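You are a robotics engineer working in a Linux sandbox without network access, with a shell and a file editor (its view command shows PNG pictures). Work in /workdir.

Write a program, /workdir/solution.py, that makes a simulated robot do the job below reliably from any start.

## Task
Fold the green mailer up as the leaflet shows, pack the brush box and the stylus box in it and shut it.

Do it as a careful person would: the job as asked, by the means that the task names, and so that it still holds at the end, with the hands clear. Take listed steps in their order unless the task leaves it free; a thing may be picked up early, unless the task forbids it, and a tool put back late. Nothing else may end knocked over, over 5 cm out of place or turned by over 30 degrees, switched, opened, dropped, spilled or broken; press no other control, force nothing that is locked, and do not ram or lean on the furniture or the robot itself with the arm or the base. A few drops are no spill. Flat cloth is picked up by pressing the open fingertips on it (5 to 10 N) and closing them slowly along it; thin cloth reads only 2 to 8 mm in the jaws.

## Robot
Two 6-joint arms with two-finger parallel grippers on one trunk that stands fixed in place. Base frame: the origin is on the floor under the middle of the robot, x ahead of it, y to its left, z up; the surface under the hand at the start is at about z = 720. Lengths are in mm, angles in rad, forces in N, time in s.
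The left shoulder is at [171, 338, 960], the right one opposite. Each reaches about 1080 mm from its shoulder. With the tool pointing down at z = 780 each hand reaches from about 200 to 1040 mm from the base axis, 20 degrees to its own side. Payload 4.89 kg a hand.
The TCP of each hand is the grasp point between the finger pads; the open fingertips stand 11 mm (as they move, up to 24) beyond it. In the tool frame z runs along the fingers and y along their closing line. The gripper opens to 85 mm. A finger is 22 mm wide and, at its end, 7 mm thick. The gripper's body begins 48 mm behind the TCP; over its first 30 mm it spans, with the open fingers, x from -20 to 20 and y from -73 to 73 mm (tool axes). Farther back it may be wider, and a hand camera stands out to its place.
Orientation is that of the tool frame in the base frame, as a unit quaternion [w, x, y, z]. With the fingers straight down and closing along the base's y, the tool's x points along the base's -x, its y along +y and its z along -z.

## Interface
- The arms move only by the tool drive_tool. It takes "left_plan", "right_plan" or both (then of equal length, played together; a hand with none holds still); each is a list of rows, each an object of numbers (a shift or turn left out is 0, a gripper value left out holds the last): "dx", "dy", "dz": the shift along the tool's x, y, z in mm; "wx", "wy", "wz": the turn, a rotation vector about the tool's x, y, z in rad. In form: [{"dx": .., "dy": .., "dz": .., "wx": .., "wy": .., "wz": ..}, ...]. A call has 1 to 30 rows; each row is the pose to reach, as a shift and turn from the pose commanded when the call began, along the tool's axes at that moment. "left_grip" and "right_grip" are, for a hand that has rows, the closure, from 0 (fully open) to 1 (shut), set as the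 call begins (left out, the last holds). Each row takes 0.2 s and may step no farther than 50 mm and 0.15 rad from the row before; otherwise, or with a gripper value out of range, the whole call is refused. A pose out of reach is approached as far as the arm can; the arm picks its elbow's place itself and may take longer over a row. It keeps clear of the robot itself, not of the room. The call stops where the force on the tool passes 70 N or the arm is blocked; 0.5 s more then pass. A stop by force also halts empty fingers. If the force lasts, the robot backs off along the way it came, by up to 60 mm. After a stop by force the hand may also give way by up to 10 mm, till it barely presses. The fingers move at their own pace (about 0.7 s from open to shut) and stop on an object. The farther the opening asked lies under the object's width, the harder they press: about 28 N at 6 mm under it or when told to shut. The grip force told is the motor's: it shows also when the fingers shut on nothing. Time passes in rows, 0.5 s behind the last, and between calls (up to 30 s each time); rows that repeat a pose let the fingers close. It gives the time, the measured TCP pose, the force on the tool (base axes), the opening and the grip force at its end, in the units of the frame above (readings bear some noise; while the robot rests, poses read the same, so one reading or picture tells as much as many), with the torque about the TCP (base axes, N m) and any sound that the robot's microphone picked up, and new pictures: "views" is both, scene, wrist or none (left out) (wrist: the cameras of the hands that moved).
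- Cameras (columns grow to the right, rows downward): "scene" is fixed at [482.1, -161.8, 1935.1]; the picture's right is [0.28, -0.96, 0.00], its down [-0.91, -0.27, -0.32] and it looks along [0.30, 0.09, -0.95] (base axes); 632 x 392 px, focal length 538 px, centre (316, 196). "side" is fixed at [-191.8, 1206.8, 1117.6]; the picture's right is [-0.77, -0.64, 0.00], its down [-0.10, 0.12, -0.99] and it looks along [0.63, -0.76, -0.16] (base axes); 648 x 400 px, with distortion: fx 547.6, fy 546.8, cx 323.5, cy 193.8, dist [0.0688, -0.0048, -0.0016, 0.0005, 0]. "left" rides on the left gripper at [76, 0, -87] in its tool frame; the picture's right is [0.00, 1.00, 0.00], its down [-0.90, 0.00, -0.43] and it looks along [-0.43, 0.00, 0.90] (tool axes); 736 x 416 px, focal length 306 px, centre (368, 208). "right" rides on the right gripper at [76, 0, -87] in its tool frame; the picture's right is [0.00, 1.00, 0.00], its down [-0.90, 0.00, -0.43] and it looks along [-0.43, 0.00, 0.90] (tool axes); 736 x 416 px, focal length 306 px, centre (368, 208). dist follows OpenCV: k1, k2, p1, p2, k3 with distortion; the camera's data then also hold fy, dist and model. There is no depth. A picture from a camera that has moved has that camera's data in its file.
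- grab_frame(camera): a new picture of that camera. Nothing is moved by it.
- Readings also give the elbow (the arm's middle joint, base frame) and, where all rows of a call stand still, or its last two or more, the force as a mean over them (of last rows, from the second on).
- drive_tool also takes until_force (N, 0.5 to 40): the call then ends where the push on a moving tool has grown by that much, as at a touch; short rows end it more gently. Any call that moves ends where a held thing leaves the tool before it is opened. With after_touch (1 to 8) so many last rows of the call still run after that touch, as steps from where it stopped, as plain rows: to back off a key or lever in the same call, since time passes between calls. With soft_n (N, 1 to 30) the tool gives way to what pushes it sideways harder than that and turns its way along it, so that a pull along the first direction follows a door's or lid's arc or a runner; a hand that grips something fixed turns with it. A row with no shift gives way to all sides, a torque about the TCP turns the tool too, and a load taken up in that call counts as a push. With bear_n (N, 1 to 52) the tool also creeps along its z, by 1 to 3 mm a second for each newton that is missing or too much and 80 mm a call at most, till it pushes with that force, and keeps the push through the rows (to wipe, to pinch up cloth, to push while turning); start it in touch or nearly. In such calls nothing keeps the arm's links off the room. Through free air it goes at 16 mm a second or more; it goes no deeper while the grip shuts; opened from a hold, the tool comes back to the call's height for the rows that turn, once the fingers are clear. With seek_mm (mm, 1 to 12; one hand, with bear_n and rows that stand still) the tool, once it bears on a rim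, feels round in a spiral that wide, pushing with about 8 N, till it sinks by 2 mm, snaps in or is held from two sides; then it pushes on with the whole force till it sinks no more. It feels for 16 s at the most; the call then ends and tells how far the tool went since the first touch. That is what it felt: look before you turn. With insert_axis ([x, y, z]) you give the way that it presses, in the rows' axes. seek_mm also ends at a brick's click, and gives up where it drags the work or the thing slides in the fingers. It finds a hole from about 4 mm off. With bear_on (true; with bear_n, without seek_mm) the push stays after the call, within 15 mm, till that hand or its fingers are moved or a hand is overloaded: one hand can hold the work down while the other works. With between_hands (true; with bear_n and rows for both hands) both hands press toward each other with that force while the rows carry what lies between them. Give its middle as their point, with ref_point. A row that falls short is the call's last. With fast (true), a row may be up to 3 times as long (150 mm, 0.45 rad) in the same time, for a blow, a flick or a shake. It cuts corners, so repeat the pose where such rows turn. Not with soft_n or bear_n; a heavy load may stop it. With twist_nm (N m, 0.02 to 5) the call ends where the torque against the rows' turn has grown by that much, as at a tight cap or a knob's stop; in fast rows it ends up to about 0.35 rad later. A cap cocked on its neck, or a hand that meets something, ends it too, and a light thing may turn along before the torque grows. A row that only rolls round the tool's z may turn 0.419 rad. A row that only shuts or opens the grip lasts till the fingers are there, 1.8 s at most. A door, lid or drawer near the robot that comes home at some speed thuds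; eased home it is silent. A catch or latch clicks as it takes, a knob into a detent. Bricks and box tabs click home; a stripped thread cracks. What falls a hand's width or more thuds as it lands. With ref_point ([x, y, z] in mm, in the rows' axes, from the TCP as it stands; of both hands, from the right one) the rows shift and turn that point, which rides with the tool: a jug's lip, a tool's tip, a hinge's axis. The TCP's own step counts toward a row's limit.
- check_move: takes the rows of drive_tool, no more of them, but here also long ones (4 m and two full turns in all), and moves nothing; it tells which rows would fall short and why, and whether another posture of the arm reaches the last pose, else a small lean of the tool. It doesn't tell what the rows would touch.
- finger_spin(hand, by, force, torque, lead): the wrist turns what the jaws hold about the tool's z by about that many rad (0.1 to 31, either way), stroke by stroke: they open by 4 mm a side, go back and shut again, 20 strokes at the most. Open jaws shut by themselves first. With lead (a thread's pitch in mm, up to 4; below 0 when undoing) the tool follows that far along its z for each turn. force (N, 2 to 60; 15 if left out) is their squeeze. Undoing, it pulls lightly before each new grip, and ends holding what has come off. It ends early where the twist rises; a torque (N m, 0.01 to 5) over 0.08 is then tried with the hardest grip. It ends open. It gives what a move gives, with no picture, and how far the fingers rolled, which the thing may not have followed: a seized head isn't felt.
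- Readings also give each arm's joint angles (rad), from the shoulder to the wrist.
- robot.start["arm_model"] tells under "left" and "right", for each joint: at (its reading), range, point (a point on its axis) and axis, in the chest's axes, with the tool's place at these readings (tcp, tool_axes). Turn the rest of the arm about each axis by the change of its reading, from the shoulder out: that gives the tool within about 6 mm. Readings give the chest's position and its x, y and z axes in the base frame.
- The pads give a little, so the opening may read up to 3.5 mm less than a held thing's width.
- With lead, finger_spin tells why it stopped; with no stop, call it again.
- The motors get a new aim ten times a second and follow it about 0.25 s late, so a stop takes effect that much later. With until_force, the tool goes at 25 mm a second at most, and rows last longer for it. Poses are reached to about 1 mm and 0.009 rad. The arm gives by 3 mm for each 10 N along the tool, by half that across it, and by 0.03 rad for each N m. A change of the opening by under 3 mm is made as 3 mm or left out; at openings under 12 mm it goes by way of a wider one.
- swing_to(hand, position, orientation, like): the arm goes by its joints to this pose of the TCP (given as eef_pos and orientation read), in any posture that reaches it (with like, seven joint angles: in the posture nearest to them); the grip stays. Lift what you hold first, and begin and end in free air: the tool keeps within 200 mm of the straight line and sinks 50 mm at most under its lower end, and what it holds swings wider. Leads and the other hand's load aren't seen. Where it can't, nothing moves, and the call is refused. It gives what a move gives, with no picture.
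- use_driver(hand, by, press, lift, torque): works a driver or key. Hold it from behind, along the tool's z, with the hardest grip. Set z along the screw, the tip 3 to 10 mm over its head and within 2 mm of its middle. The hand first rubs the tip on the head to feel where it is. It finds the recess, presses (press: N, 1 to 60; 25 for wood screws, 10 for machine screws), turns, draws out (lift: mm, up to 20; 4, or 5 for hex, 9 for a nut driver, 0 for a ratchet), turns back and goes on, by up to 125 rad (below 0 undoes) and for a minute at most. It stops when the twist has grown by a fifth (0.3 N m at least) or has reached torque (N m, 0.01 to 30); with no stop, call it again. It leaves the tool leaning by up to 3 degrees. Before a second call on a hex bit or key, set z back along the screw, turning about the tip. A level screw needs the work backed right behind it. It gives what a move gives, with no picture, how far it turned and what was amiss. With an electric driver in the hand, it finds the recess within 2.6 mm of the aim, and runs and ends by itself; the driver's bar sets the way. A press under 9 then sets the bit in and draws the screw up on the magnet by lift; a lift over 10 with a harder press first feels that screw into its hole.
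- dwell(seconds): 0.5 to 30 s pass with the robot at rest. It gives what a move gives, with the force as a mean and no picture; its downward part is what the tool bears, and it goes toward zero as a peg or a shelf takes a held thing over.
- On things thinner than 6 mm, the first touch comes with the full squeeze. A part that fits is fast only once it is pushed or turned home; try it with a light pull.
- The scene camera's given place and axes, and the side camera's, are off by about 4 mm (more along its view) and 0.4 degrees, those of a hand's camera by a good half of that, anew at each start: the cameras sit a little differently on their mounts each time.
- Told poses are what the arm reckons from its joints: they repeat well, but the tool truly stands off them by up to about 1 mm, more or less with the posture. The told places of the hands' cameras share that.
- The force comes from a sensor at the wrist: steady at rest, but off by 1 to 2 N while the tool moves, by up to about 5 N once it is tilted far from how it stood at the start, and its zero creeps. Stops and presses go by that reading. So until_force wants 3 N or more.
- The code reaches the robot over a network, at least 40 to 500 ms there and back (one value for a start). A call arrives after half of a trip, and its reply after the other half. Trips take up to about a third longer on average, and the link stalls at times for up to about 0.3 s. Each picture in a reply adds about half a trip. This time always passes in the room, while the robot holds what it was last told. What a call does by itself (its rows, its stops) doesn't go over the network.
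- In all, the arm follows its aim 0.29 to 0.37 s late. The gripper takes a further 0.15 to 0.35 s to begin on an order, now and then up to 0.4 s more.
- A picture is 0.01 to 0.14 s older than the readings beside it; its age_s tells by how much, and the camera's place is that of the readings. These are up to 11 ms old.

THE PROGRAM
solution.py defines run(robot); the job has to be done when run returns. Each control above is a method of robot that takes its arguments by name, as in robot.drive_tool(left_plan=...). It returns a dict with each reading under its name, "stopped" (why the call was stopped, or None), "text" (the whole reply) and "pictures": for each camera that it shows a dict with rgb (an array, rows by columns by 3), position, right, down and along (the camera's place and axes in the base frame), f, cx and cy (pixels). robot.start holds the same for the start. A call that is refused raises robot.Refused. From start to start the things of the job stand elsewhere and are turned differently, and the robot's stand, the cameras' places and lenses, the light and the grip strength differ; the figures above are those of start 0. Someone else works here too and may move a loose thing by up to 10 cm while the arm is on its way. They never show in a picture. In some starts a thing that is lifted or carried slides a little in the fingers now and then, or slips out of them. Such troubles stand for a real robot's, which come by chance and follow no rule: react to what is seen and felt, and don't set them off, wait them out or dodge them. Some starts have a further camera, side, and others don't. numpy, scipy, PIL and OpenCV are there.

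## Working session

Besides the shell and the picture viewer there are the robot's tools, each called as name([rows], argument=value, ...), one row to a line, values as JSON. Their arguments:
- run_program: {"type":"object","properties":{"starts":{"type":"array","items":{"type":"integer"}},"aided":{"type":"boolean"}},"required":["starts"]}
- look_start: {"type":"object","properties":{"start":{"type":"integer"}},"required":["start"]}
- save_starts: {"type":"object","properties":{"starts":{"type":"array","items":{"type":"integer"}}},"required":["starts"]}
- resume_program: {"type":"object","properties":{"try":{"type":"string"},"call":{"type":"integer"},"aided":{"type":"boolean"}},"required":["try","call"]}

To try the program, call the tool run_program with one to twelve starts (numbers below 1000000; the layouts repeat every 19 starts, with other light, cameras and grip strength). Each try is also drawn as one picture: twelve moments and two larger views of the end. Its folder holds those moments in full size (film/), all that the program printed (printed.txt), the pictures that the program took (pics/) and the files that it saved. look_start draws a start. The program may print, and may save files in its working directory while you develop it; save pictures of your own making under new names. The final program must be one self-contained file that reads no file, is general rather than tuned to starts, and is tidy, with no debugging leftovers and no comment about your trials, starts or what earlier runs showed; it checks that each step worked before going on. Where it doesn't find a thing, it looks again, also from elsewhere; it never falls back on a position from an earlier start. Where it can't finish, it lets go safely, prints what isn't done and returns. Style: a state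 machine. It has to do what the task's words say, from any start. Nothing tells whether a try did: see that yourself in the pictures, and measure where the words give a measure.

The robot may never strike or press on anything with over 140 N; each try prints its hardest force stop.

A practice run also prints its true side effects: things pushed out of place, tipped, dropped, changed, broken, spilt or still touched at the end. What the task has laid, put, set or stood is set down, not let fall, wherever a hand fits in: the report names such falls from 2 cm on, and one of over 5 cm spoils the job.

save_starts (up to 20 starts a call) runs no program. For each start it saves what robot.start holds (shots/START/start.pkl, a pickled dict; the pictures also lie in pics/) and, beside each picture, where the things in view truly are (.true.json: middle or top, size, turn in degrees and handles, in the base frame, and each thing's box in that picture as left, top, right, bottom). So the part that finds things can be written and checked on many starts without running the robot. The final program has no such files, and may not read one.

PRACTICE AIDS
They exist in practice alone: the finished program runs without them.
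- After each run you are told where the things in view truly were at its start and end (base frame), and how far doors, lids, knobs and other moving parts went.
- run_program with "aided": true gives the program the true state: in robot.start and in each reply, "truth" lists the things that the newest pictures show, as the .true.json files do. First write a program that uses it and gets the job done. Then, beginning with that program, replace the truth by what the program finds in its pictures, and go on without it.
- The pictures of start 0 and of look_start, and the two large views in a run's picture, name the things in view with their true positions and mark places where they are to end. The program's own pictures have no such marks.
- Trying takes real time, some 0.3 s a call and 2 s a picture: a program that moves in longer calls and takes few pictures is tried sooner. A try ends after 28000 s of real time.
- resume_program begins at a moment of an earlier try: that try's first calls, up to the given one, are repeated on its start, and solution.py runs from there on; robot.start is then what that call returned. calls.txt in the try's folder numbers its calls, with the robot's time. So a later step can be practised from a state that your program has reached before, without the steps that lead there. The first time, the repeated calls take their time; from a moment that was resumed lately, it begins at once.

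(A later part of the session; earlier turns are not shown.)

```bash
cd /workdir; ls; ls dev; wc -l dev/*.py; cat dev/mk.sh
```

```text
__pycache__
dev
pics
runs
shots
solution.py
start0
tmp
arm.py
core.py
dbg.py
e1.py
e2.py
e3.py
fake.py
hand.py
job.py
ld.py
mk.sh
model.py
mont.py
see.py
   63 dev/arm.py
  100 dev/core.py
   32 dev/dbg.py
   23 dev/e1.py
   18 dev/e2.py
    8 dev/e3.py
   70 dev/fake.py
   62 dev/hand.py
  124 dev/job.py
    2 dev/ld.py
   58 dev/model.py
   18 dev/mont.py
  191 dev/see.py
  769 total
#!/bin/sh
cd /workdir/dev; cat core.py model.py see.py arm.py hand.py job.py dbg.py $1 > ../solution.py; python3 -m py_compile ../solution.py
```

```bash
cd /workdir/dev; cat core.py model.py see.py
```

```text
import math
import numpy as np
import cv2
from scipy.spatial.transform import Rotation

HANDS = ("left", "right")
UP = np.array([0.0, 0.0, 1.0])
KEYS = ("dx", "dy", "dz", "wx", "wy", "wz")


def unit(v):
    v = np.asarray(v, float)
    return v / np.linalg.norm(v)


def pose(position=(0, 0, 0), axes=None):
    t = np.eye(4)
    t[:3, 3] = position
    if axes is not None:
        t[:3, :3] = axes
    return t


def axes_of(z, x):
    z = unit(z)
    x = unit(np.asarray(x, float) - z * np.dot(x, z))
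    return np.column_stack([x, np.cross(z, x), z])


def turn(axis, degrees, about=(0, 0, 0)):
    r = Rotation.from_rotvec(unit(axis) * math.radians(degrees)).as_matrix()
    about = np.asarray(about, float)
    return pose(about - r @ about, r)


def shift(x=0.0, y=0.0, z=0.0):
    return pose((x, y, z))


def apply(t, points):
    return np.asarray(points, float) @ t[:3, :3].T + t[:3, 3]


def rotvec(a, b):
    return Rotation.from_matrix(a[:3, :3].T @ b[:3, :3]).as_rotvec()


def blend(a, b, s):
    r = a[:3, :3] @ Rotation.from_rotvec(rotvec(a, b) * s).as_matrix()
    return pose(a[:3, 3] + s * (b[:3, 3] - a[:3, 3]), r)


class Rig:
    def __init__(self, robot):
        self.robot = robot
        self.last = robot.start
        self.aim = {h: self.measured(h) for h in HANDS}

    def measured(self, hand):
        w, x, y, z = self.last[hand + "_orientation"]
        return pose(self.last[hand + "_eef_pos"], Rotation.from_quat([x, y, z, w]).as_matrix())

    def force(self, hand):
        return np.array(self.last[hand + "_wrist_force"], float)

    def gap(self, hand):
        return self.last[hand + "_finger_gap"]

    def sync(self, *hands):
        for h in hands or HANDS:
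            self.aim[h] = self.measured(h)

    def move(self, left=None, right=None, step=40.0, swing=0.13, rest=0, **options):
        ways = {h: w for h, w in zip(HANDS, (left, right)) if w is not None}
        ways = {h: [self.aim[h]] + ([w] if isinstance(w, np.ndarray) else list(w)) for h, w in ways.items()}
        rows = {h: [] for h in ways}
        for k in range(1, max(map(len, ways.values()))):
            legs = {h: (w[min(k - 1, len(w) - 1)], w[min(k, len(w) - 1)]) for h, w in ways.items()}
            n = max(max(np.linalg.norm(b[:3, 3] - a[:3, 3]) / step, np.linalg.norm(rotvec(a, b)) / swing) for a, b in legs.values())
            n = max(1, math.ceil(n - 1e-6))
            for h, (a, b) in legs.items():
                rows[h] += [blend(a, b, (i + 1) / n) for i in range(n)]
        for h in rows:
            rows[h] += [rows[h][-1]] * rest
        count = len(next(iter(rows.values())))
        views = options.pop("views", None)
        for first in range(0, count, 30):
            call = dict(options)
            if views and first + 30 >= count:
                call["views"] = views
            for h in rows:
                a = self.aim[h]
                call[h + "_plan"] = [dict(zip(KEYS, map(float, [*(a[:3, :3].T @ (b[:3, 3] - a[:3, 3])), *rotvec(a, b)]))) for b in rows[h][first:first + 30]]
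            self.last = self.robot.drive_tool(**call)
            if self.last["stopped"]:
                self.sync(*rows)
                break
            for h in rows:
                self.aim[h] = rows[h][first:first + 30][-1]
        return self.last


# ---------------------------------------------------------------- the mailer
# Its frame: origin under the middle of the floor, x along the long side, y toward the lid, z up.

CARD = 2.7
MID = CARD / 2
WALL_Y, WALL_H = 51.5, 58.1
EAR_X, SIDE_X, TOP_X, INNER_X, END_X = 84.8, 88.2, 146.3, 153.1, 209.8
LID_Y, TUCK_Y, END_Y, WING_X = 109.6, 209.1, 260.5, 77.0
SIDES = {"left": -1, "right": 1}


def mirrored(half):
    return half + [(-x, y) for x, y in reversed(half)]


def build_panels():
    """name -> (parent, a point on the crease, the crease's axis, outline in the flat blank)"""
    notch = [(0, -98.6), (5.5, -100.1), (9.5, -104.1), (11, -LID_Y)]
    panels = {
        "floor": (None, None, None, mirrored([(SIDE_X, -WALL_Y), (SIDE_X, WALL_Y)])),
        "front": ("floor", (0, -WALL_Y), (-1, 0), mirrored(notch + [(86, -LID_Y), (86, -WALL_Y)])[:-1]),
        "back": ("floor", (0, WALL_Y), (1, 0), mirrored([(86, WALL_Y), (86, LID_Y)])),
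        "lid": ("back", (0, LID_Y), (1, 0), mirrored([(78.4, LID_Y), (78.4, TUCK_Y)])),
        "tuck": ("lid", (0, TUCK_Y), (1, 0), mirrored([(74, TUCK_Y), (74, 240), (72.4, 248), (68, 254.5), (61.5, 259), (53.5, END_Y)])),
    }
    ear = [(EAR_X, 54.3), (129, 54.3), (133, 58.3), (133, 92), (108, 106), (EAR_X, 107.2)]
    wing = [(WING_X, 111.5), (88, 113.3), (99, 119), (110, 129.5), (120, 142.5), (127.3, 155), (127.3, 185.5), (WING_X, 203)]
    for side, s in SIDES.items():
        def flip(points, t=1):
            return [(s * x, t * y) for x, y in points]
        axis = (0, -s)
        panels.update({
            side + " front ear": ("front", (s * EAR_X, 0), axis, flip(ear, -1)),
            side + " back ear": ("back", (s * EAR_X, 0), axis, flip(ear)),
            side + " outer": ("floor", (s * SIDE_X, 0), axis, flip([(SIDE_X, -52.8), (147.7, -52.8), (147.7, 52.8), (SIDE_X, 52.8)])),
            side + " top": (side + " outer", (s * TOP_X, 0), axis, flip([(TOP_X, -49.3), (INNER_X, -49.3), (INNER_X, 49.3), (TOP_X, 49.3)])),
            side + " inner": (side + " top", (s * INNER_X, 0), axis, flip([(INNER_X, -49.2), (END_X, -46), (END_X, 46), (INNER_X, 49.2)])),
            side + " wing": ("lid", (s * WING_X, 0), axis, flip(wing)),
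        })
    return panels


PANELS = build_panels()


def panel_poses(angles):
    """Where each panel's flat outline goes at these fold angles (degrees; left out is flat)."""
    poses = {}
    for name, (parent, point, axis, _) in PANELS.items():
        poses[name] = np.eye(4) if parent is None else poses[parent] @ turn((*axis, 0), angles.get(name, 0.0), (*point, MID))
    return poses


def outline(name, z=MID):
    flat = np.array(PANELS[name][3], float)
    return np.column_stack([flat, np.full(len(flat), z)])


# ---------------------------------------------------------------- seeing

def project(view, points):
    d = np.asarray(points, float) - view["position"]
    depth = np.maximum(d @ view["along"], 1.0)
    return np.stack([view["cx"] - 0.5 + view["f"] * (d @ view["right"]) / depth,
                     view["cy"] - 0.5 + view["f"] * (d @ view["down"]) / depth], -1)


def sample(image, pixels):
    """The image at a table of pixel places; not a number outside of it."""
    return cv2.remap(image.astype(np.float32), pixels.astype(np.float32), None, cv2.INTER_LINEAR, borderValue=(np.nan,) * 4)


def greenness(rgb):
    """About 1 on the green card, 0 on wood and on the card's cut edges."""
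    r, g, b = np.moveaxis(cv2.GaussianBlur(rgb.astype(np.float32), (0, 0), 0.7), -1, 0)
    total = r + g + b + 20
    hue = (g - r) / total
    card = (hue > 0.04) & ((g - b) / total > 0.04)
    wood = (hue < -0.035) & ((r - b) / total > 0.11)
    high = np.median(hue[card]) if card.sum() > 200 else 0.15
    low = np.median(hue[wood]) if wood.sum() > 200 else -0.12
    level = np.clip((hue - low) / (high - low), 0, 1.1)
    return np.where((g - b) / total < 0.015, np.minimum(level, 0.4), level)


def edge_samples(spacing=5.0):
    """Points along every panel's outline: panel, place, outward normal, whether the card is cut there."""
    rows = []
    for index, name in enumerate(PANELS):
        flat = np.array(PANELS[name][3], float)
        others = [np.array(p[3], np.float32) for n, p in PANELS.items() if n != name]
        sense = np.sign(cv2.contourArea(flat.astype(np.float32), True))
        for a, b in zip(flat, np.roll(flat, -1, 0)):
            length = np.linalg.norm(b - a)
            normal = sense * np.array([b[1] - a[1], a[0] - b[0]]) / length
            count = max(1, round(length / spacing))
            for s in (np.arange(count) + 0.5) / count:
                p = a + s * (b - a)
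                cut = all(cv2.pointPolygonTest(o, tuple(p + 0.7 * normal), False) < 0 for o in others)
                rows.append([index, *p, *normal, cut])
    rows = np.array(rows)
    return rows[:, 0].astype(int), rows[:, 1:3], rows[:, 3:5], rows[:, 5] > 0


def panel_masks():
    masks = []
    for name in PANELS:
        mask = np.zeros((1200, 1200), np.uint8)
        cv2.fillPoly(mask, [np.round(outline(name)[:, :2] * 2 + 600).astype(np.int32)], 1)
        masks.append(mask > 0)
    return masks


EDGE_PANEL, EDGE_POINT, EDGE_NORMAL, EDGE_CUT = edge_samples()
PANEL_MASKS = panel_masks()


def floor_pose(state):
    return shift(state["x"], state["y"], state["z"]) @ turn(UP, state["yaw"])


def placed_panels(state):
    floor = floor_pose(state)
    return np.array([floor @ t for t in panel_poses(state).values()])


def first_hit(panels, eye, points, skip=None):
    """How far before each point (mm) the line of sight first meets a panel; -inf where it meets none."""
    rays = points - eye
    length = np.linalg.norm(rays, axis=1)
    ahead = np.full(len(points), -np.inf)
    for index, (t, mask) in enumerate(zip(panels, PANEL_MASKS)):
        origin, way = (eye - t[:3, 3]) @ t[:3, :3], rays @ t[:3, :3]
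        s = (MID - origin[2]) / np.where(abs(way[:, 2]) < 1e-6, 1e-6, way[:, 2])
        cell = np.clip((origin[:2] + s[:, None] * way[:, :2]) * 2 + 600.5, 0, 1199).astype(int)
        hit = mask[cell[:, 1], cell[:, 0]] & (s > 0)
        if skip is not None:
            hit &= skip != index
        ahead = np.where(hit, np.maximum(ahead, (1 - s) * length), ahead)
    return ahead


def corrected(view, state):
    """The view with its camera's mounting error, as far as the state knows it, taken out."""
    error = np.array([state.get((view["camera"], i), 0.0) for i in range(6)])
    axes = np.column_stack([view["right"], view["down"], view["along"]])
    turned = axes @ Rotation.from_rotvec(np.radians(error[3:])).as_matrix()
    return dict(view, position=view["position"] + axes @ error[:3], right=turned[:, 0], down=turned[:, 1], along=turned[:, 2])


def edge_places(panels, chosen, faces):
    t = panels[EDGE_PANEL[chosen]]
    return np.einsum("nij,nj->ni", t[:, :3, :3], np.column_stack([EDGE_POINT[chosen], faces])) + t[:, :3, 3]


def match_edges(view, state, reach):
    """Pairs the model's edges that should show in a view with the nearest drop of green, within reach mm."""
    view, panels = corrected(view, state), placed_panels(state)
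    t, eye = panels[EDGE_PANEL], view["position"]
    faces = np.where(np.einsum("ni,ni->n", eye - t[:, :3, 3], t[:, :3, 2]) > MID, CARD, 0.0)
    points = edge_places(panels, slice(None), faces)
    outward = np.einsum("nij,nj->ni", t[:, :3, :2], EDGE_NORMAL)
    pixels = project(view, points)
    along = project(view, points + np.cross(t[:, :3, 2], outward)) - pixels
    out = project(view, points + outward) - pixels
    normals = along[:, ::-1] * (1, -1) / (np.linalg.norm(along, axis=1, keepdims=True) + 1e-9)
    normals *= np.sign(np.einsum("ni,ni->n", normals, out))[:, None]
    scale = view["f"] / np.maximum((points - eye) @ view["along"], 1.0)
    beyond = points + (normals[:, :1] * view["right"] + normals[:, 1:] * view["down"]) * (1.5 + 2 / scale[:, None])
    rim = np.einsum("ni,ni->n", project(view, edge_places(panels, slice(None), CARD - faces)) - pixels, normals)
    shows = (first_hit(panels, eye, beyond) == -np.inf) | (EDGE_CUT & (rim > 1.6))
    shows &= first_hit(panels, eye, points - outward, EDGE_PANEL) < 2.0
    shows &= first_hit(panels, eye, beyond, EDGE_PANEL) < 3.0
    shows &= np.einsum("ni,ni->n", out, normals) > 0.12 * scale
    shows &= np.isfinite(sample(view["green"], pixels[None])[0])
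    chosen = np.flatnonzero(shows)
    if not len(chosen):
        return None
    pixels, normals, scale = pixels[chosen], normals[chosen], scale[chosen]
    limit = np.maximum(reach * scale, 2.0)
    steps = np.arange(-math.ceil(min(limit.max(), 40)) - 2, math.ceil(min(limit.max(), 40)) + 2.1, 0.5)
    profile = sample(view["green"], pixels[:, None] + steps[None, :, None] * normals[:, None])
    drop = np.nan_to_num(profile[:, :-4] - profile[:, 4:]) * (np.nan_to_num(np.fmax(profile[:, :-4], np.roll(profile, 2, 1)[:, :-4])) > 0.7)
    steps = steps[2:-2]
    best = np.argmax(drop * np.clip(1.3 - 0.6 * (steps / limit[:, None]) ** 2, 0, 1) * (abs(steps) <= limit[:, None]), 1)
    near = np.clip(best[:, None] + np.arange(-2, 3), 0, len(steps) - 1)
    weights = np.maximum(np.take_along_axis(drop, near, 1), 1e-3) ** 3
    offset = (steps[near] * weights).sum(1) / weights.sum(1)
    found = weights[:, 2] > 0.16 ** 3
    return dict(expected=chosen, chosen=chosen[found], faces=faces[chosen][found], normals=normals[found],
                pixels=(pixels + offset[:, None] * normals)[found], scale=scale[found])


def fit(views, state, free, reaches=(10, 6, 4, 2.5, 2, 2)):
    """Moves the free values (name -> how far each may be off) till the model's edges lie on those seen.

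    Returns the new state and, for each panel, how many of its edge points should show and how many agree."""
    state, names = dict(state), list(free)
    start = np.array([state.get(n, 0.0) for n in names])
    spread = np.array([free[n] for n in names], float)

    def misses(values, pairs):
        trial = {**state, **dict(zip(names, values))}
        panels = placed_panels(trial)
        return np.concatenate([np.einsum("ni,ni->n", project(corrected(v, trial), edge_places(panels, m["chosen"], m["faces"])) - m["pixels"], m["normals"])
                               for v, m in pairs] + [np.zeros(0)])

    values = start.copy()
    for reach in reaches:
        pairs = [(v, m) for v in views if (m := match_edges(v, state, reach))]
        scale = np.concatenate([m["scale"] for _, m in pairs] + [np.zeros(0)])
        miss = misses(values, pairs)
        slopes = np.column_stack([(misses(values + 0.05 * e, pairs) - miss) / 0.05 for e in np.eye(len(names))])
        change = np.zeros(len(names))
        for _ in range(4):
            weight = 0.3 / (1 + ((miss + slopes @ change) / np.maximum(0.3 * reach * scale, 0.7)) ** 2)
            change = -np.linalg.solve(slopes.T @ (slopes * weight[:, None]) + np.diag(spread ** -2),
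                                      slopes.T @ (miss * weight) + (values - start) * spread ** -2)
        values += change
        state.update(zip(names, map(float, values)))
    agree = abs(misses(values, pairs)) < np.maximum(1.5 * scale, 1.0)
    expected = np.bincount(np.concatenate([EDGE_PANEL[m["expected"]] for _, m in pairs] + [np.zeros(0, int)]), minlength=len(PANELS))
    agreed = np.bincount(np.concatenate([EDGE_PANEL[m["chosen"]] for _, m in pairs] + [np.zeros(0, int)])[agree], minlength=len(PANELS))
    return state, dict(zip(PANELS, zip(expected.tolist(), agreed.tolist())))


def agreement(tally, names=PANELS):
    return sum(tally[n][1] for n in names) / max(sum(tally[n][0] for n in names), 1)


def search_blank(views, table):
    """The flat blank's rough pose, by trying every turn of its shape on a plan of the table."""
    cell, x0, y0 = 5.0, 250.0, -650.0
    x, y = np.meshgrid(np.arange(x0, 1350, cell), np.arange(y0, 650, cell))
    plane = np.stack([x, y, np.full_like(x, table + CARD)], -1)
    plan = np.clip(sum(np.nan_to_num(np.clip(4 * (sample(v["green"], project(v, plane)) - 0.5), -1, 1)) for v in views), -1, 1)
    best = (-1, None)
    for yaw in range(-180, 180, 4):
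        shape = np.zeros((121, 121), np.uint8)
        for name in PANELS:
            cv2.fillPoly(shape, [np.round((apply(turn(UP, yaw), outline(name))[:, :2] / cell + 60) * 16).astype(np.int32)], 1, shift=4)
        pattern = 2.0 * shape - cv2.dilate(shape, np.ones((9, 9), np.uint8))
        score = cv2.filter2D(plan, -1, pattern.astype(np.float32), borderType=cv2.BORDER_CONSTANT) / abs(pattern).sum()
        row, column = np.unravel_index(score.argmax(), score.shape)
        if score[row, column] > best[0]:
            best = (float(score[row, column]), dict(x=x0 + cell * column, y=y0 + cell * row, z=table, yaw=float(yaw)))
    return best
```

```bash
cd /workdir/dev; cat arm.py hand.py job.py dbg.py e3.py
```

```text
# ---------------------------------------------------------------- the arms

def tip_length(gap):
    """How far the fingertips stand beyond the TCP."""
    return 24.2 - 0.92 * (57.15 - math.sqrt(57.15 ** 2 - (gap / 2 - 5) ** 2))


def gripper_parts(gap):
    """The gripper as the corners of convex parts, in the tool frame."""
    tip, pad = tip_length(gap), gap / 2
    knuckle = (63 + 10 * gap / 85, -66 - 24 * gap / 85)

    def block(x, corners, x0=0.0):
        return np.array([(x0 + s * x, y, z) for s in (-1, 1) for y, z in corners], float)

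    def drum(radius, near, far):
        return np.array([(radius * math.cos(a), radius * math.sin(a), z) for a in np.arange(16) * math.pi / 8 for z in (near, far)])

    finger = [block(11, [(pad, tip), (pad + 6.5, tip), (pad + 6.5, tip - 38), (pad, tip - 38)]),
              block(8.5, [(pad + 6, tip - 7.5), (pad + 12.5, tip - 7.5), (pad + 13, tip - 40), (pad + 6, tip - 40)]),
              block(13.5, [(pad + 1, tip - 38), (pad + 14, tip - 38), (pad + 30, tip - 53), (pad + 25, tip - 62), (pad + 1, tip - 52)]),
              block(7, [(pad + 18, tip - 50), (pad + 30, tip - 50), knuckle, (40, -95), (25, -80)]),
              block(20, [(pad + 2, tip - 44), (pad + 14, tip - 48), (20, -90), (6, -85)])]
    return finger + [p * (1, -1, 1) for p in finger] + [
        block(16, [(-28, -49), (28, -49), (43, -85), (38, -106), (-38, -106), (-43, -85)]),
        drum(38, -103, -200), drum(52, -195, -295),
        block(12, [(-18, -84), (18, -84), (18, -124), (-18, -124)], -47),
        block(19, [(-16, -85), (16, -85), (16, -118), (-16, -118)], 82),
        block(17, [(-8, -103), (8, -103), (8, -128), (-8, -128)], 52)]


class Arm:
    """One arm's kinematics."""

    def __init__(self, model, chest):
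        self.at, self.range = np.array(model["at"]), np.array(model["range"])
        self.joints = [i for i, axis in enumerate(model["axis"]) if any(axis)]
        self.axes, self.points = np.array(model["axis"]), np.array(model["point"]) + chest
        self.tool = pose(np.array(model["tcp"]) + chest, np.array(model["tool_axes"]).T)

    def forward(self, q):
        t, axes, points = np.eye(4), [], []
        for i in self.joints:
            axes.append(t[:3, :3] @ self.axes[i])
            points.append(apply(t, self.points[i]))
            t = t @ turn(self.axes[i], math.degrees(q[i] - self.at[i]), self.points[i])
        return t @ self.tool, np.array(axes), np.array(points)

    def inverse(self, goal, q):
        """The joint angles for a pose, reached from q without a change of posture; None where there are none."""
        q = np.array(q, float)
        for _ in range(40):
            t, axes, points = self.forward(q)
            miss = np.r_[(goal[:3, 3] - t[:3, 3]) / 300, t[:3, :3] @ rotvec(t, goal)]
            if np.linalg.norm(miss) < 2e-3:
                return q
            slopes = np.vstack([np.cross(axes, t[:3, 3] - points).T / 300, axes.T])
            change = np.linalg.solve(slopes.T @ slopes + 1e-3 * np.eye(6), slopes.T @ miss)
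            q[self.joints] += change * min(1.0, 0.4 / abs(change).max())
            q = np.clip(q, *self.range.T)
        return None


# ---------------------------------------------------------------- hand poses

OUTWARD = {"left": 90.0, "right": -90.0}
SOFTNESS = np.array([0.17, 0.17, 0.37])


def heading(degrees):
    return np.array([math.cos(math.radians(degrees)), math.sin(math.radians(degrees)), 0.0])


def bearing(v):
    return math.degrees(math.atan2(v[1], v[0]))


def wrap(degrees, middle=0.0):
    return (degrees - middle + 180) % 360 - 180 + middle


def stance(camera, lean=0.0, toward=0.0):
    """Fingers down with the camera on that bearing, then the hand leaned over toward a bearing."""
    return turn(heading(toward + 90), lean)[:3, :3] @ axes_of(-UP, heading(camera))


def tip_at(point, axes, gap=0.0, spot=(0.0, 0.0)):
    """The tool pose that has a spot (tool x, y) of the fingertips' end plane at a point."""
    return pose(np.asarray(point, float) - axes @ (*spot, tip_length(gap)), axes)


def tip_of(t, gap=0.0):
    return apply(t, (0, 0, tip_length(gap)))


def standing(x, y, height, axes):
    """Shut fingers over a place, their lowest corner at that height."""
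    return tip_at((x, y, height + 11 * abs(axes[2, 0]) + 6.5 * abs(axes[2, 1])), axes)


def pressed(t, newtons):
    """The command that bears straight down with that force, from a pose that just touches."""
    return shift(*(t[:3, :3] @ (SOFTNESS * (t[:3, :3].T @ -UP)) * newtons)) @ t


def raised(t, height):
    return shift(z=height) @ t


def passage(hand, a, b):
    """Poses from a to b that roll the wrist the way round that its joint allows."""
    def split(t):
        tilt = np.cross(-UP, t[:3, 2])
        tilt *= math.acos(np.clip(-t[2, 2], -1, 1)) / max(np.linalg.norm(tilt), 1e-9)
        camera = bearing(Rotation.from_rotvec(-tilt).apply(t[:3, 0]))
        return np.r_[tip_of(t), tilt, wrap(camera, OUTWARD[hand] * 1.65)]

    ends = split(a), split(b)
    way = []
    for s in np.linspace(0, 1, 2 + int(abs(ends[1][6] - ends[0][6]) // 45))[1:]:
        v = ends[0] + s * (ends[1] - ends[0])
        way.append(tip_at(v[:3], Rotation.from_rotvec(v[3:6]).as_matrix() @ stance(v[6])))
    return way


# ---------------------------------------------------------------- the job

TABLE = 720.0
WORK_PLACE, WORK_YAW, TURNING_PLACE = (680.0, -20.0), -55.0, (715.0, -20.0)
CAGE_RANGE = 70.0


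class Trouble(Exception):
    pass


class Job(Rig):
    def __init__(self, robot, model):
        super().__init__(robot)
        chest = np.array(robot.start["chest position"])
        self.arms = {h: Arm(model[h], chest) for h in HANDS}
        self.box = dict(x=0.0, y=0.0, z=TABLE, yaw=0.0)
        self.level = {h: None for h in HANDS}

    def floor(self, hand=None):
        """The mailer's frame, at the height at which this hand feels the table."""
        return floor_pose(dict(self.box, z=self.level.get(hand) or self.box["z"]))

    def views(self, *cameras):
        found = []
        for camera in cameras:
            picture = (self.last.get("pictures") or {}).get(camera) or self.robot.grab_frame(camera=camera)["pictures"][camera]
            found.append(dict(picture, camera=camera, green=greenness(picture["rgb"])))
        return found

    def travel(self, left=None, right=None, **options):
        """Moves through free air by the given poses."""
        ways = {}
        for hand, goals in zip(HANDS, (left, right)):
            if goals is not None:
                goals = [self.aim[hand]] + ([goals] if isinstance(goals, np.ndarray) else list(goals))
                ways[hand] = [passage(hand, a, b) for a, b in zip(goals, goals[1:])]
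        for legs in zip(*ways.values()):
            count = max(map(len, legs))
            for leg in legs:
                leg += [leg[-1]] * (count - len(leg))
        return self.move(**{h: sum(legs, []) for h, legs in ways.items()}, step=45, swing=0.14, **options)

    def reaches(self, hand, t):
        q = self.arms[hand].inverse(t, self.last[hand + "_joint angles"])
        return q is not None and q[3] > 0.3

    def within_reach(self, hand, build):
        """build(lean, toward) with the least lean toward the shoulder that brings the pose within reach."""
        for lean in range(0, 50, 4):
            t = build(lean, bearing(self.arms[hand].points[0] - build(0, 0)[:3, 3]))
            if self.reaches(hand, t):
                return t
        raise Trouble("a place is out of the %s hand's reach" % hand)

    def touch_table(self, hand):
        """Lowers shut fingers till they touch, and notes the table's height."""
        self.move(**{hand: raised(self.aim[hand], -16)}, step=1.5, until_force=3)
        if not self.last["stopped"]:
            raise Trouble("the table was not felt")
        t = self.measured(hand)
        self.level[hand] = tip_of(t)[2] - 11 * abs(t[2, 0]) - 6.5 * abs(t[2, 1])

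    # ------------------------------------------------------------ the flat blank

    def cage_pose(self, hand, frame, corner, play, height):
        sx, sy = corner
        x, y, _ = apply(frame, (sx * (144 + play), sy * (59.3 + play), 0))
        camera = bearing(sx * frame[:3, 0])
        return self.within_reach(hand, lambda lean, toward: standing(x, y, (self.level[hand] or TABLE) + height, stance(camera, lean, toward)))

    def cage_plan(self, rest):
        """The opposite corners to push the blank by, and how far they let it turn."""
        options = []
        for corner in ((1, 1), (1, -1), (-1, 1), (-1, -1)):
            off = wrap(self.box["yaw"] + bearing((corner[0] * 144, corner[1] * 59.3)) - 90)
            if abs(off) <= CAGE_RANGE:
                swing = float(np.clip(rest, -CAGE_RANGE - off, CAGE_RANGE - off))
                last = swing == rest
                options.append((abs(swing) - 0.01 * last * max(abs(off), abs(off + swing)), corner, swing))
        _, corner, swing = max(options)
        return {"left": corner, "right": (-corner[0], -corner[1])}, swing

    def fit_blank(self, views, slack=15.0, reaches=(15, 10, 6, 4, 2.5, 2), cameras=()):
        free = dict(x=slack, y=slack, yaw=slack / 2)
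        free.update({(c, i): 1.5 if i < 3 else 0.2 for c in cameras for i in range(6)})
        self.box, tally = fit(views, self.box, free, reaches)
        return agreement(tally)

    def shift_blank(self):
        rest = wrap(WORK_YAW - self.box["yaw"])
        corners, swing = self.cage_plan(rest)
        self.travel(**{h: [raised(self.aim[h], max(0, 830 - tip_of(self.aim[h])[2])), self.cage_pose(h, self.floor(), corners[h], 8, 110)] for h in HANDS},
                    left_grip=1, right_grip=1, rest=1, views="wrist")
        print("hover", self.fit_blank(self.views(*HANDS)), self.box)
        frame = self.floor()
        self.move(**{h: self.cage_pose(h, frame, corners[h], 8, 8 if self.level[h] is None else 4) for h in HANDS})
        for hand in HANDS:
            if self.level[hand] is None:
                self.touch_table(hand)
        yaw, place = self.box["yaw"], np.array([self.box["x"], self.box["y"]])
        middle = np.array(TURNING_PLACE)
        frames = [shift(*(place + s * (middle - place))) @ turn(UP, yaw) for s in np.linspace(0, 1, 5)]
        frames += [shift(*middle) @ turn(UP, yaw + s * swing) for s in np.linspace(0, 1, 2 + int(abs(swing) // 6))[1:]]
        if swing == rest:
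            frames.append(shift(*WORK_PLACE) @ turn(UP, WORK_YAW))
        self.move(**{h: [self.cage_pose(h, frame, corners[h], play, -0.3) for play in (8, 1.5)] for h in HANDS}, step=4)
        show(self, "caged")
        self.move(**{h: [self.cage_pose(h, f, corners[h], 1.5, -0.3) for f in frames] for h in HANDS}, step=16, rest=1)
        show(self, "moved")
        self.box.update(x=frames[-1][0, 3], y=frames[-1][1, 3], yaw=wrap(yaw + swing))
        self.move(**{h: [self.cage_pose(h, frames[-1], corners[h], *p) for p in ((4, 3), (8, 110))] for h in HANDS})
        return swing == rest

    def calibrate(self):
        views = []
        for left, right in (((-60, 150, 100), (60, -110, -80)), ((-140, 20, 180), (140, 20, 0)), ((-100, -70, 250), (110, 130, 40))):
            self.travel(**{h: self.floor() @ tip_at((x, y, 120), stance(c)) for h, (x, y, c) in zip(HANDS, (left, right))}, rest=2, views="wrist")
            show(self, "cal")
            views += self.views(*HANDS)
        self.box["z"] = float(np.mean(list(self.level.values())))
        print("cal", self.fit_blank(views, cameras=HANDS, reaches=(10, 6, 4, 3, 2, 2, 1.5)), self.box)
np.set_printoptions(precision=1, suppress=True, linewidth=200)
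SHORT = {"front wall": "F", "back wall": "B", "left front ear": "lfe", "right front ear": "rfe", "left back ear": "lbe", "right back ear": "rbe", "left outer wall": "lo", "right outer wall": "ro", "left wall top": "lt", "right wall top": "rt", "left inner wall": "li", "right inner wall": "ri", "lid": "lid", "tuck flap": "tuck", "left lid wing": "lw", "right lid wing": "rw"}
def truth_of(r):
    t = r.get("truth") or []
    if isinstance(t, dict): t = t.get("things", [])
    return {x["name"]: x for x in t}
def tstr(r):
    T = truth_of(r); s = ""
    if "green mailer" in T: m = T["green mailer"]; s += f"M{[round(x) for x in m['centre']]} yaw{m['yaw']:.0f} t{m['tilt']} "
    return s + " ".join(f"{v}={T['green mailer '+k]['now']:.0f}" for k, v in SHORT.items() if "green mailer " + k in T)
def true_M(r):
    m = truth_of(r)["green mailer"]
    return shift(m["centre"][0], m["centre"][1], 720) @ turn(UP, m["yaw"])
def show(g, tag, hands=HANDS, M=None, tip=24):
    s = f"[{g.last['time_s']:.0f}] {tag}:"
    Mi = np.eye(4) if M is None else np.linalg.inv(M)
    for h in hands:
        s += f" {h[0].upper()} p{apply(Mi @ g.measured(h), [0,0,tip])} f{Mi[:3,:3] @ g.force(h)} g{g.gap(h):.1f}"
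    if g.last.get("stopped"): s += " STOP " + str(g.last["stopped"])[:60]
    for l in g.last["text"].split("\n"):
        if any(w in l for w in ("reach", "sound", "click", "thud", "heard", "short")): s += " | " + l[:150]
    if g.last.get("pictures"): s += "\n      " + tstr(g.last)
    print(s)
def tip(p, z=(0,0,-1), x=(-1,0,0), d=24):
    A = axes_of(z, x)
    return pose(np.asarray(p, float) - d * A[:, 2], A)
CAM = pose((76,0,-87), axes_of([-0.4315,0,0.9021],[-0.9021,0,-0.4315]))
def campose(c, target, down):
    return pose(c, axes_of(np.array(target,float)-c, down)) @ np.linalg.inv(CAM)
def lean(deg, az):
    a, t = math.radians(az), math.radians(deg)
    return np.array([-math.sin(t)*math.cos(a), -math.sin(t)*math.sin(a), -math.cos(t)])
def run(robot):
    g = Job(robot, robot.start["arm_model"])
    v = g.views("scene")
    _, g.box = search_blank(v, TABLE)
    g.fit_blank(v)
    while not g.shift_blank(): pass
    g.calibrate()
    print(g.level)
```

```bash
cd /workdir/dev; cat fake.py ld.py mont.py; ls /workdir/start0/pics /workdir/shots/0 /workdir/shots/0/pics
```

```text
# kinematic stand-in for the robot: records every row, checks reach and clearances
import pickle,sys
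from scipy.spatial import ConvexHull,cKDTree
_pts={}
def gripper_points(gap):
    k=round(gap)
    if k not in _pts:
        P=[];N=[]
        for i,part in enumerate(gripper_parts(gap)):
            H=ConvexHull(part);sp=2.5 if i<10 and i%5<3 else 6
            for a,b,c in part[H.simplices]:
                n=int(max(np.linalg.norm(a-b),np.linalg.norm(a-c),np.linalg.norm(b-c))/sp)+1
                u,v=np.meshgrid(np.arange(n+1)/n,np.arange(n+1)/n);m=u+v<=1+1e-9
                q=a+u[m,None]*(b-a)+v[m,None]*(c-a);P.append(q);N+=[i]*len(q)
        P=np.vstack(P);_,ix=np.unique(np.round(P/2),axis=0,return_index=True);_pts[k]=(P[ix],np.array(N)[ix])
    return _pts[k]
PART=['pad','back','foll','link','inlink']*2+['palm','body','wrist','block','cam','brk']
PD=[cv2.distanceTransform((~m).astype('u1'),cv2.DIST_L2,5)/2 for m in PANEL_MASKS]
def clear(T,gap,angles,lim=8):
    """T in the mailer frame; returns {panel:(distance,part)}"""
    P,N=gripper_points(gap);P=apply(T,P);out={}
    i=P[:,2].argmin()
    if P[i,2]<lim:out['table']=(P[i,2],PART[N[i]])
    for (n,t),D in zip(panel_poses(angles).items(),PD):
        q=(P-t[:3,3])@t[:3,:3];c=np.clip(q[:,:2]*2+600.5,0,1199).astype(int)
        d=np.hypot(D[c[:,1],c[:,0]],np.maximum(abs(q[:,2]-MID)-MID,0));i=d.argmin()
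        if d[i]<lim:
            parts=sorted({PART[j] for j in N[d<max(d[i]+0.5,1.5)]});out[n]=(d[i],'+'.join(parts))
    return out
def hh(Ta,ga,Tb,gb):
    A,NA=gripper_points(ga);B,NB=gripper_points(gb);d,j=cKDTree(apply(Tb,B)).query(apply(Ta,A[::2]));i=d.argmin();return d[i],PART[NA[::2][i]]+'/'+PART[NB[j[i]]]
S0=pickle.load(open('/workdir/shots/7/start.pkl','rb'))
ARMS={h:Arm(S0['arm_model'][h],np.array(S0['chest position'])) for h in HANDS}
WORK=shift(*WORK_PLACE,720)@turn(UP,WORK_YAW)
def ik(h,T):
    q=np.array(S0[h+'_joint angles']);a=ARMS[h].forward(q)[0];prev=a
    for w in passage(h,a,WORK@T):
        for s in(.5,1):
            q2=ARMS[h].inverse(blend(prev,w,s),q)
            if q2 is not None:q=q2
        prev=w
    return q2
def report(tag,angles,L=None,R=None,gl=0,gr=0,lim=8):
    s=tag+':'
    for h,T,g in(('left',L,gl),('right',R,gr)):
        if T is None:continue
        q=ik(h,T);s+=f" {h[0].upper()}["+('NOIK' if q is None else f"e{q[3]:.2f} w{q[4]:.1f} {q[5]:.1f} {q[6]:.1f}")+'] '+' '.join(f"{n}:{d:.0f}({p})" for n,(d,p) in clear(T,g,angles,lim).items())
    if L is not None and R is not None:s+=' HH %.0f %s'%hh(L,gl,R,gr)
    print(s)
def draw(angles,hands,az,el,size=330,scale=0.9,c=(0,20,90),tag=''):
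    v=heading(az)*math.cos(math.radians(el))+UP*math.sin(math.radians(el));r=heading(az+90);u=np.cross(v,r)
    polys=[]
    for n,t in panel_poses(angles).items():
        polys.append((apply(t,outline(n)),np.array([60,160,60])*(0.5+0.5*abs(t[:3,2]@unit([.3,.5,.8])))))
    for (T,g),col in zip(hands,((200,120,60),(60,120,200))):
        if T is None:continue
        for part in gripper_parts(g):
            H=ConvexHull(part)
            for s,e in zip(H.simplices,H.equations):polys.append((apply(T,part[s]),np.array(col)*(0.5+0.5*abs(T[:3,:3]@e[:3]@unit([.3,.5,.8])))))
    im=np.full((size,size,3),235,'u1');Z=np.full((size,size),-1e9);gx,gy=np.meshgrid(np.arange(size),np.arange(size))
    for P,col in polys:
        P=P-c;q=np.c_[size/2+scale*P@r,size/2-scale*P@u];m=np.zeros((size,size),'u1');cv2.fillPoly(m,[np.round(q).astype('i4')],1);m=m>0
        if not m.any():continue
        k=np.linalg.lstsq(np.c_[q,np.ones(len(q))],P@v,rcond=None)[0];z=np.clip(k[0]*gx[m]+k[1]*gy[m]+k[2],(P@v).min(),(P@v).max());w=z>Z[m]
        iy,ix=gy[m][w],gx[m][w];Z[iy,ix]=z[w];im[iy,ix]=col
    cv2.putText(im,tag,(3,14),0,.5,(0,0,0));return im
def sheet(ims,cols,f='/workdir/tmp/a.png'):
    ims=list(ims)
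    while len(ims)%cols:ims.append(ims[0]*0)
    cv2.imwrite(f,np.vstack([np.hstack(ims[i:i+cols]) for i in range(0,len(ims),cols)]))
import os
exec(''.join(open(f'/workdir/dev/{n}.py').read() for n in('core','model','see','arm','hand','job','dbg','fake')))
import sys,cv2,numpy as np,glob,os
# usage: mont.py run cols scale name1 name2 ...   (name may have :x0,y0,x1,y1 crop)
run=sorted(glob.glob(f'/workdir/runs/{int(sys.argv[1]):03d}_*'))[0];cols=int(sys.argv[2]);sc=float(sys.argv[3])
ims=[]
for n in sys.argv[4:]:
    n,_,c=n.partition(':')
    fs=sorted(glob.glob(f'{run}/pics/{n}.png')+glob.glob(f'{run}/{n}.png'))
    for f in fs:
        im=cv2.imread(f)
        if f.endswith(('left.png','right.png')): im=cv2.rotate(im,cv2.ROTATE_180)
        if c: x0,y0,x1,y1=map(int,c.split(','));im=im[y0:y1,x0:x1]
        im=cv2.resize(im,None,fx=sc,fy=sc,interpolation=cv2.INTER_CUBIC if sc>1 else cv2.INTER_AREA)
        im=(255*(im/255.)**0.8).astype('u1')
        cv2.putText(im,os.path.basename(f)[:-4],(3,14),0,.5,(0,255,255),1);ims.append(im)
H=max(i.shape[0] for i in ims);W=max(i.shape[1] for i in ims)
ims=[cv2.copyMakeBorder(i,0,H-i.shape[0],0,W-i.shape[1],0) for i in ims]
while len(ims)%cols:ims.append(ims[0]*0)
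cv2.imwrite('/workdir/tmp/a.png',np.vstack([np.hstack(ims[i:i+cols]) for i in range(0,len(ims),cols)]))
/workdir/shots/0:
pics
start.pkl

/workdir/shots/0/pics:
000_left.json
000_left.png
000_left.true.json
000_right.json
000_right.png
000_right.true.json
000_scene.json
000_scene.png
000_scene.true.json
000_side.json
000_side.png
000_side.true.json

/workdir/start0/pics:
000_left.json
000_left.png
000_right.json
000_right.png
000_scene.json
000_scene.png
000_side.json
000_side.png
```

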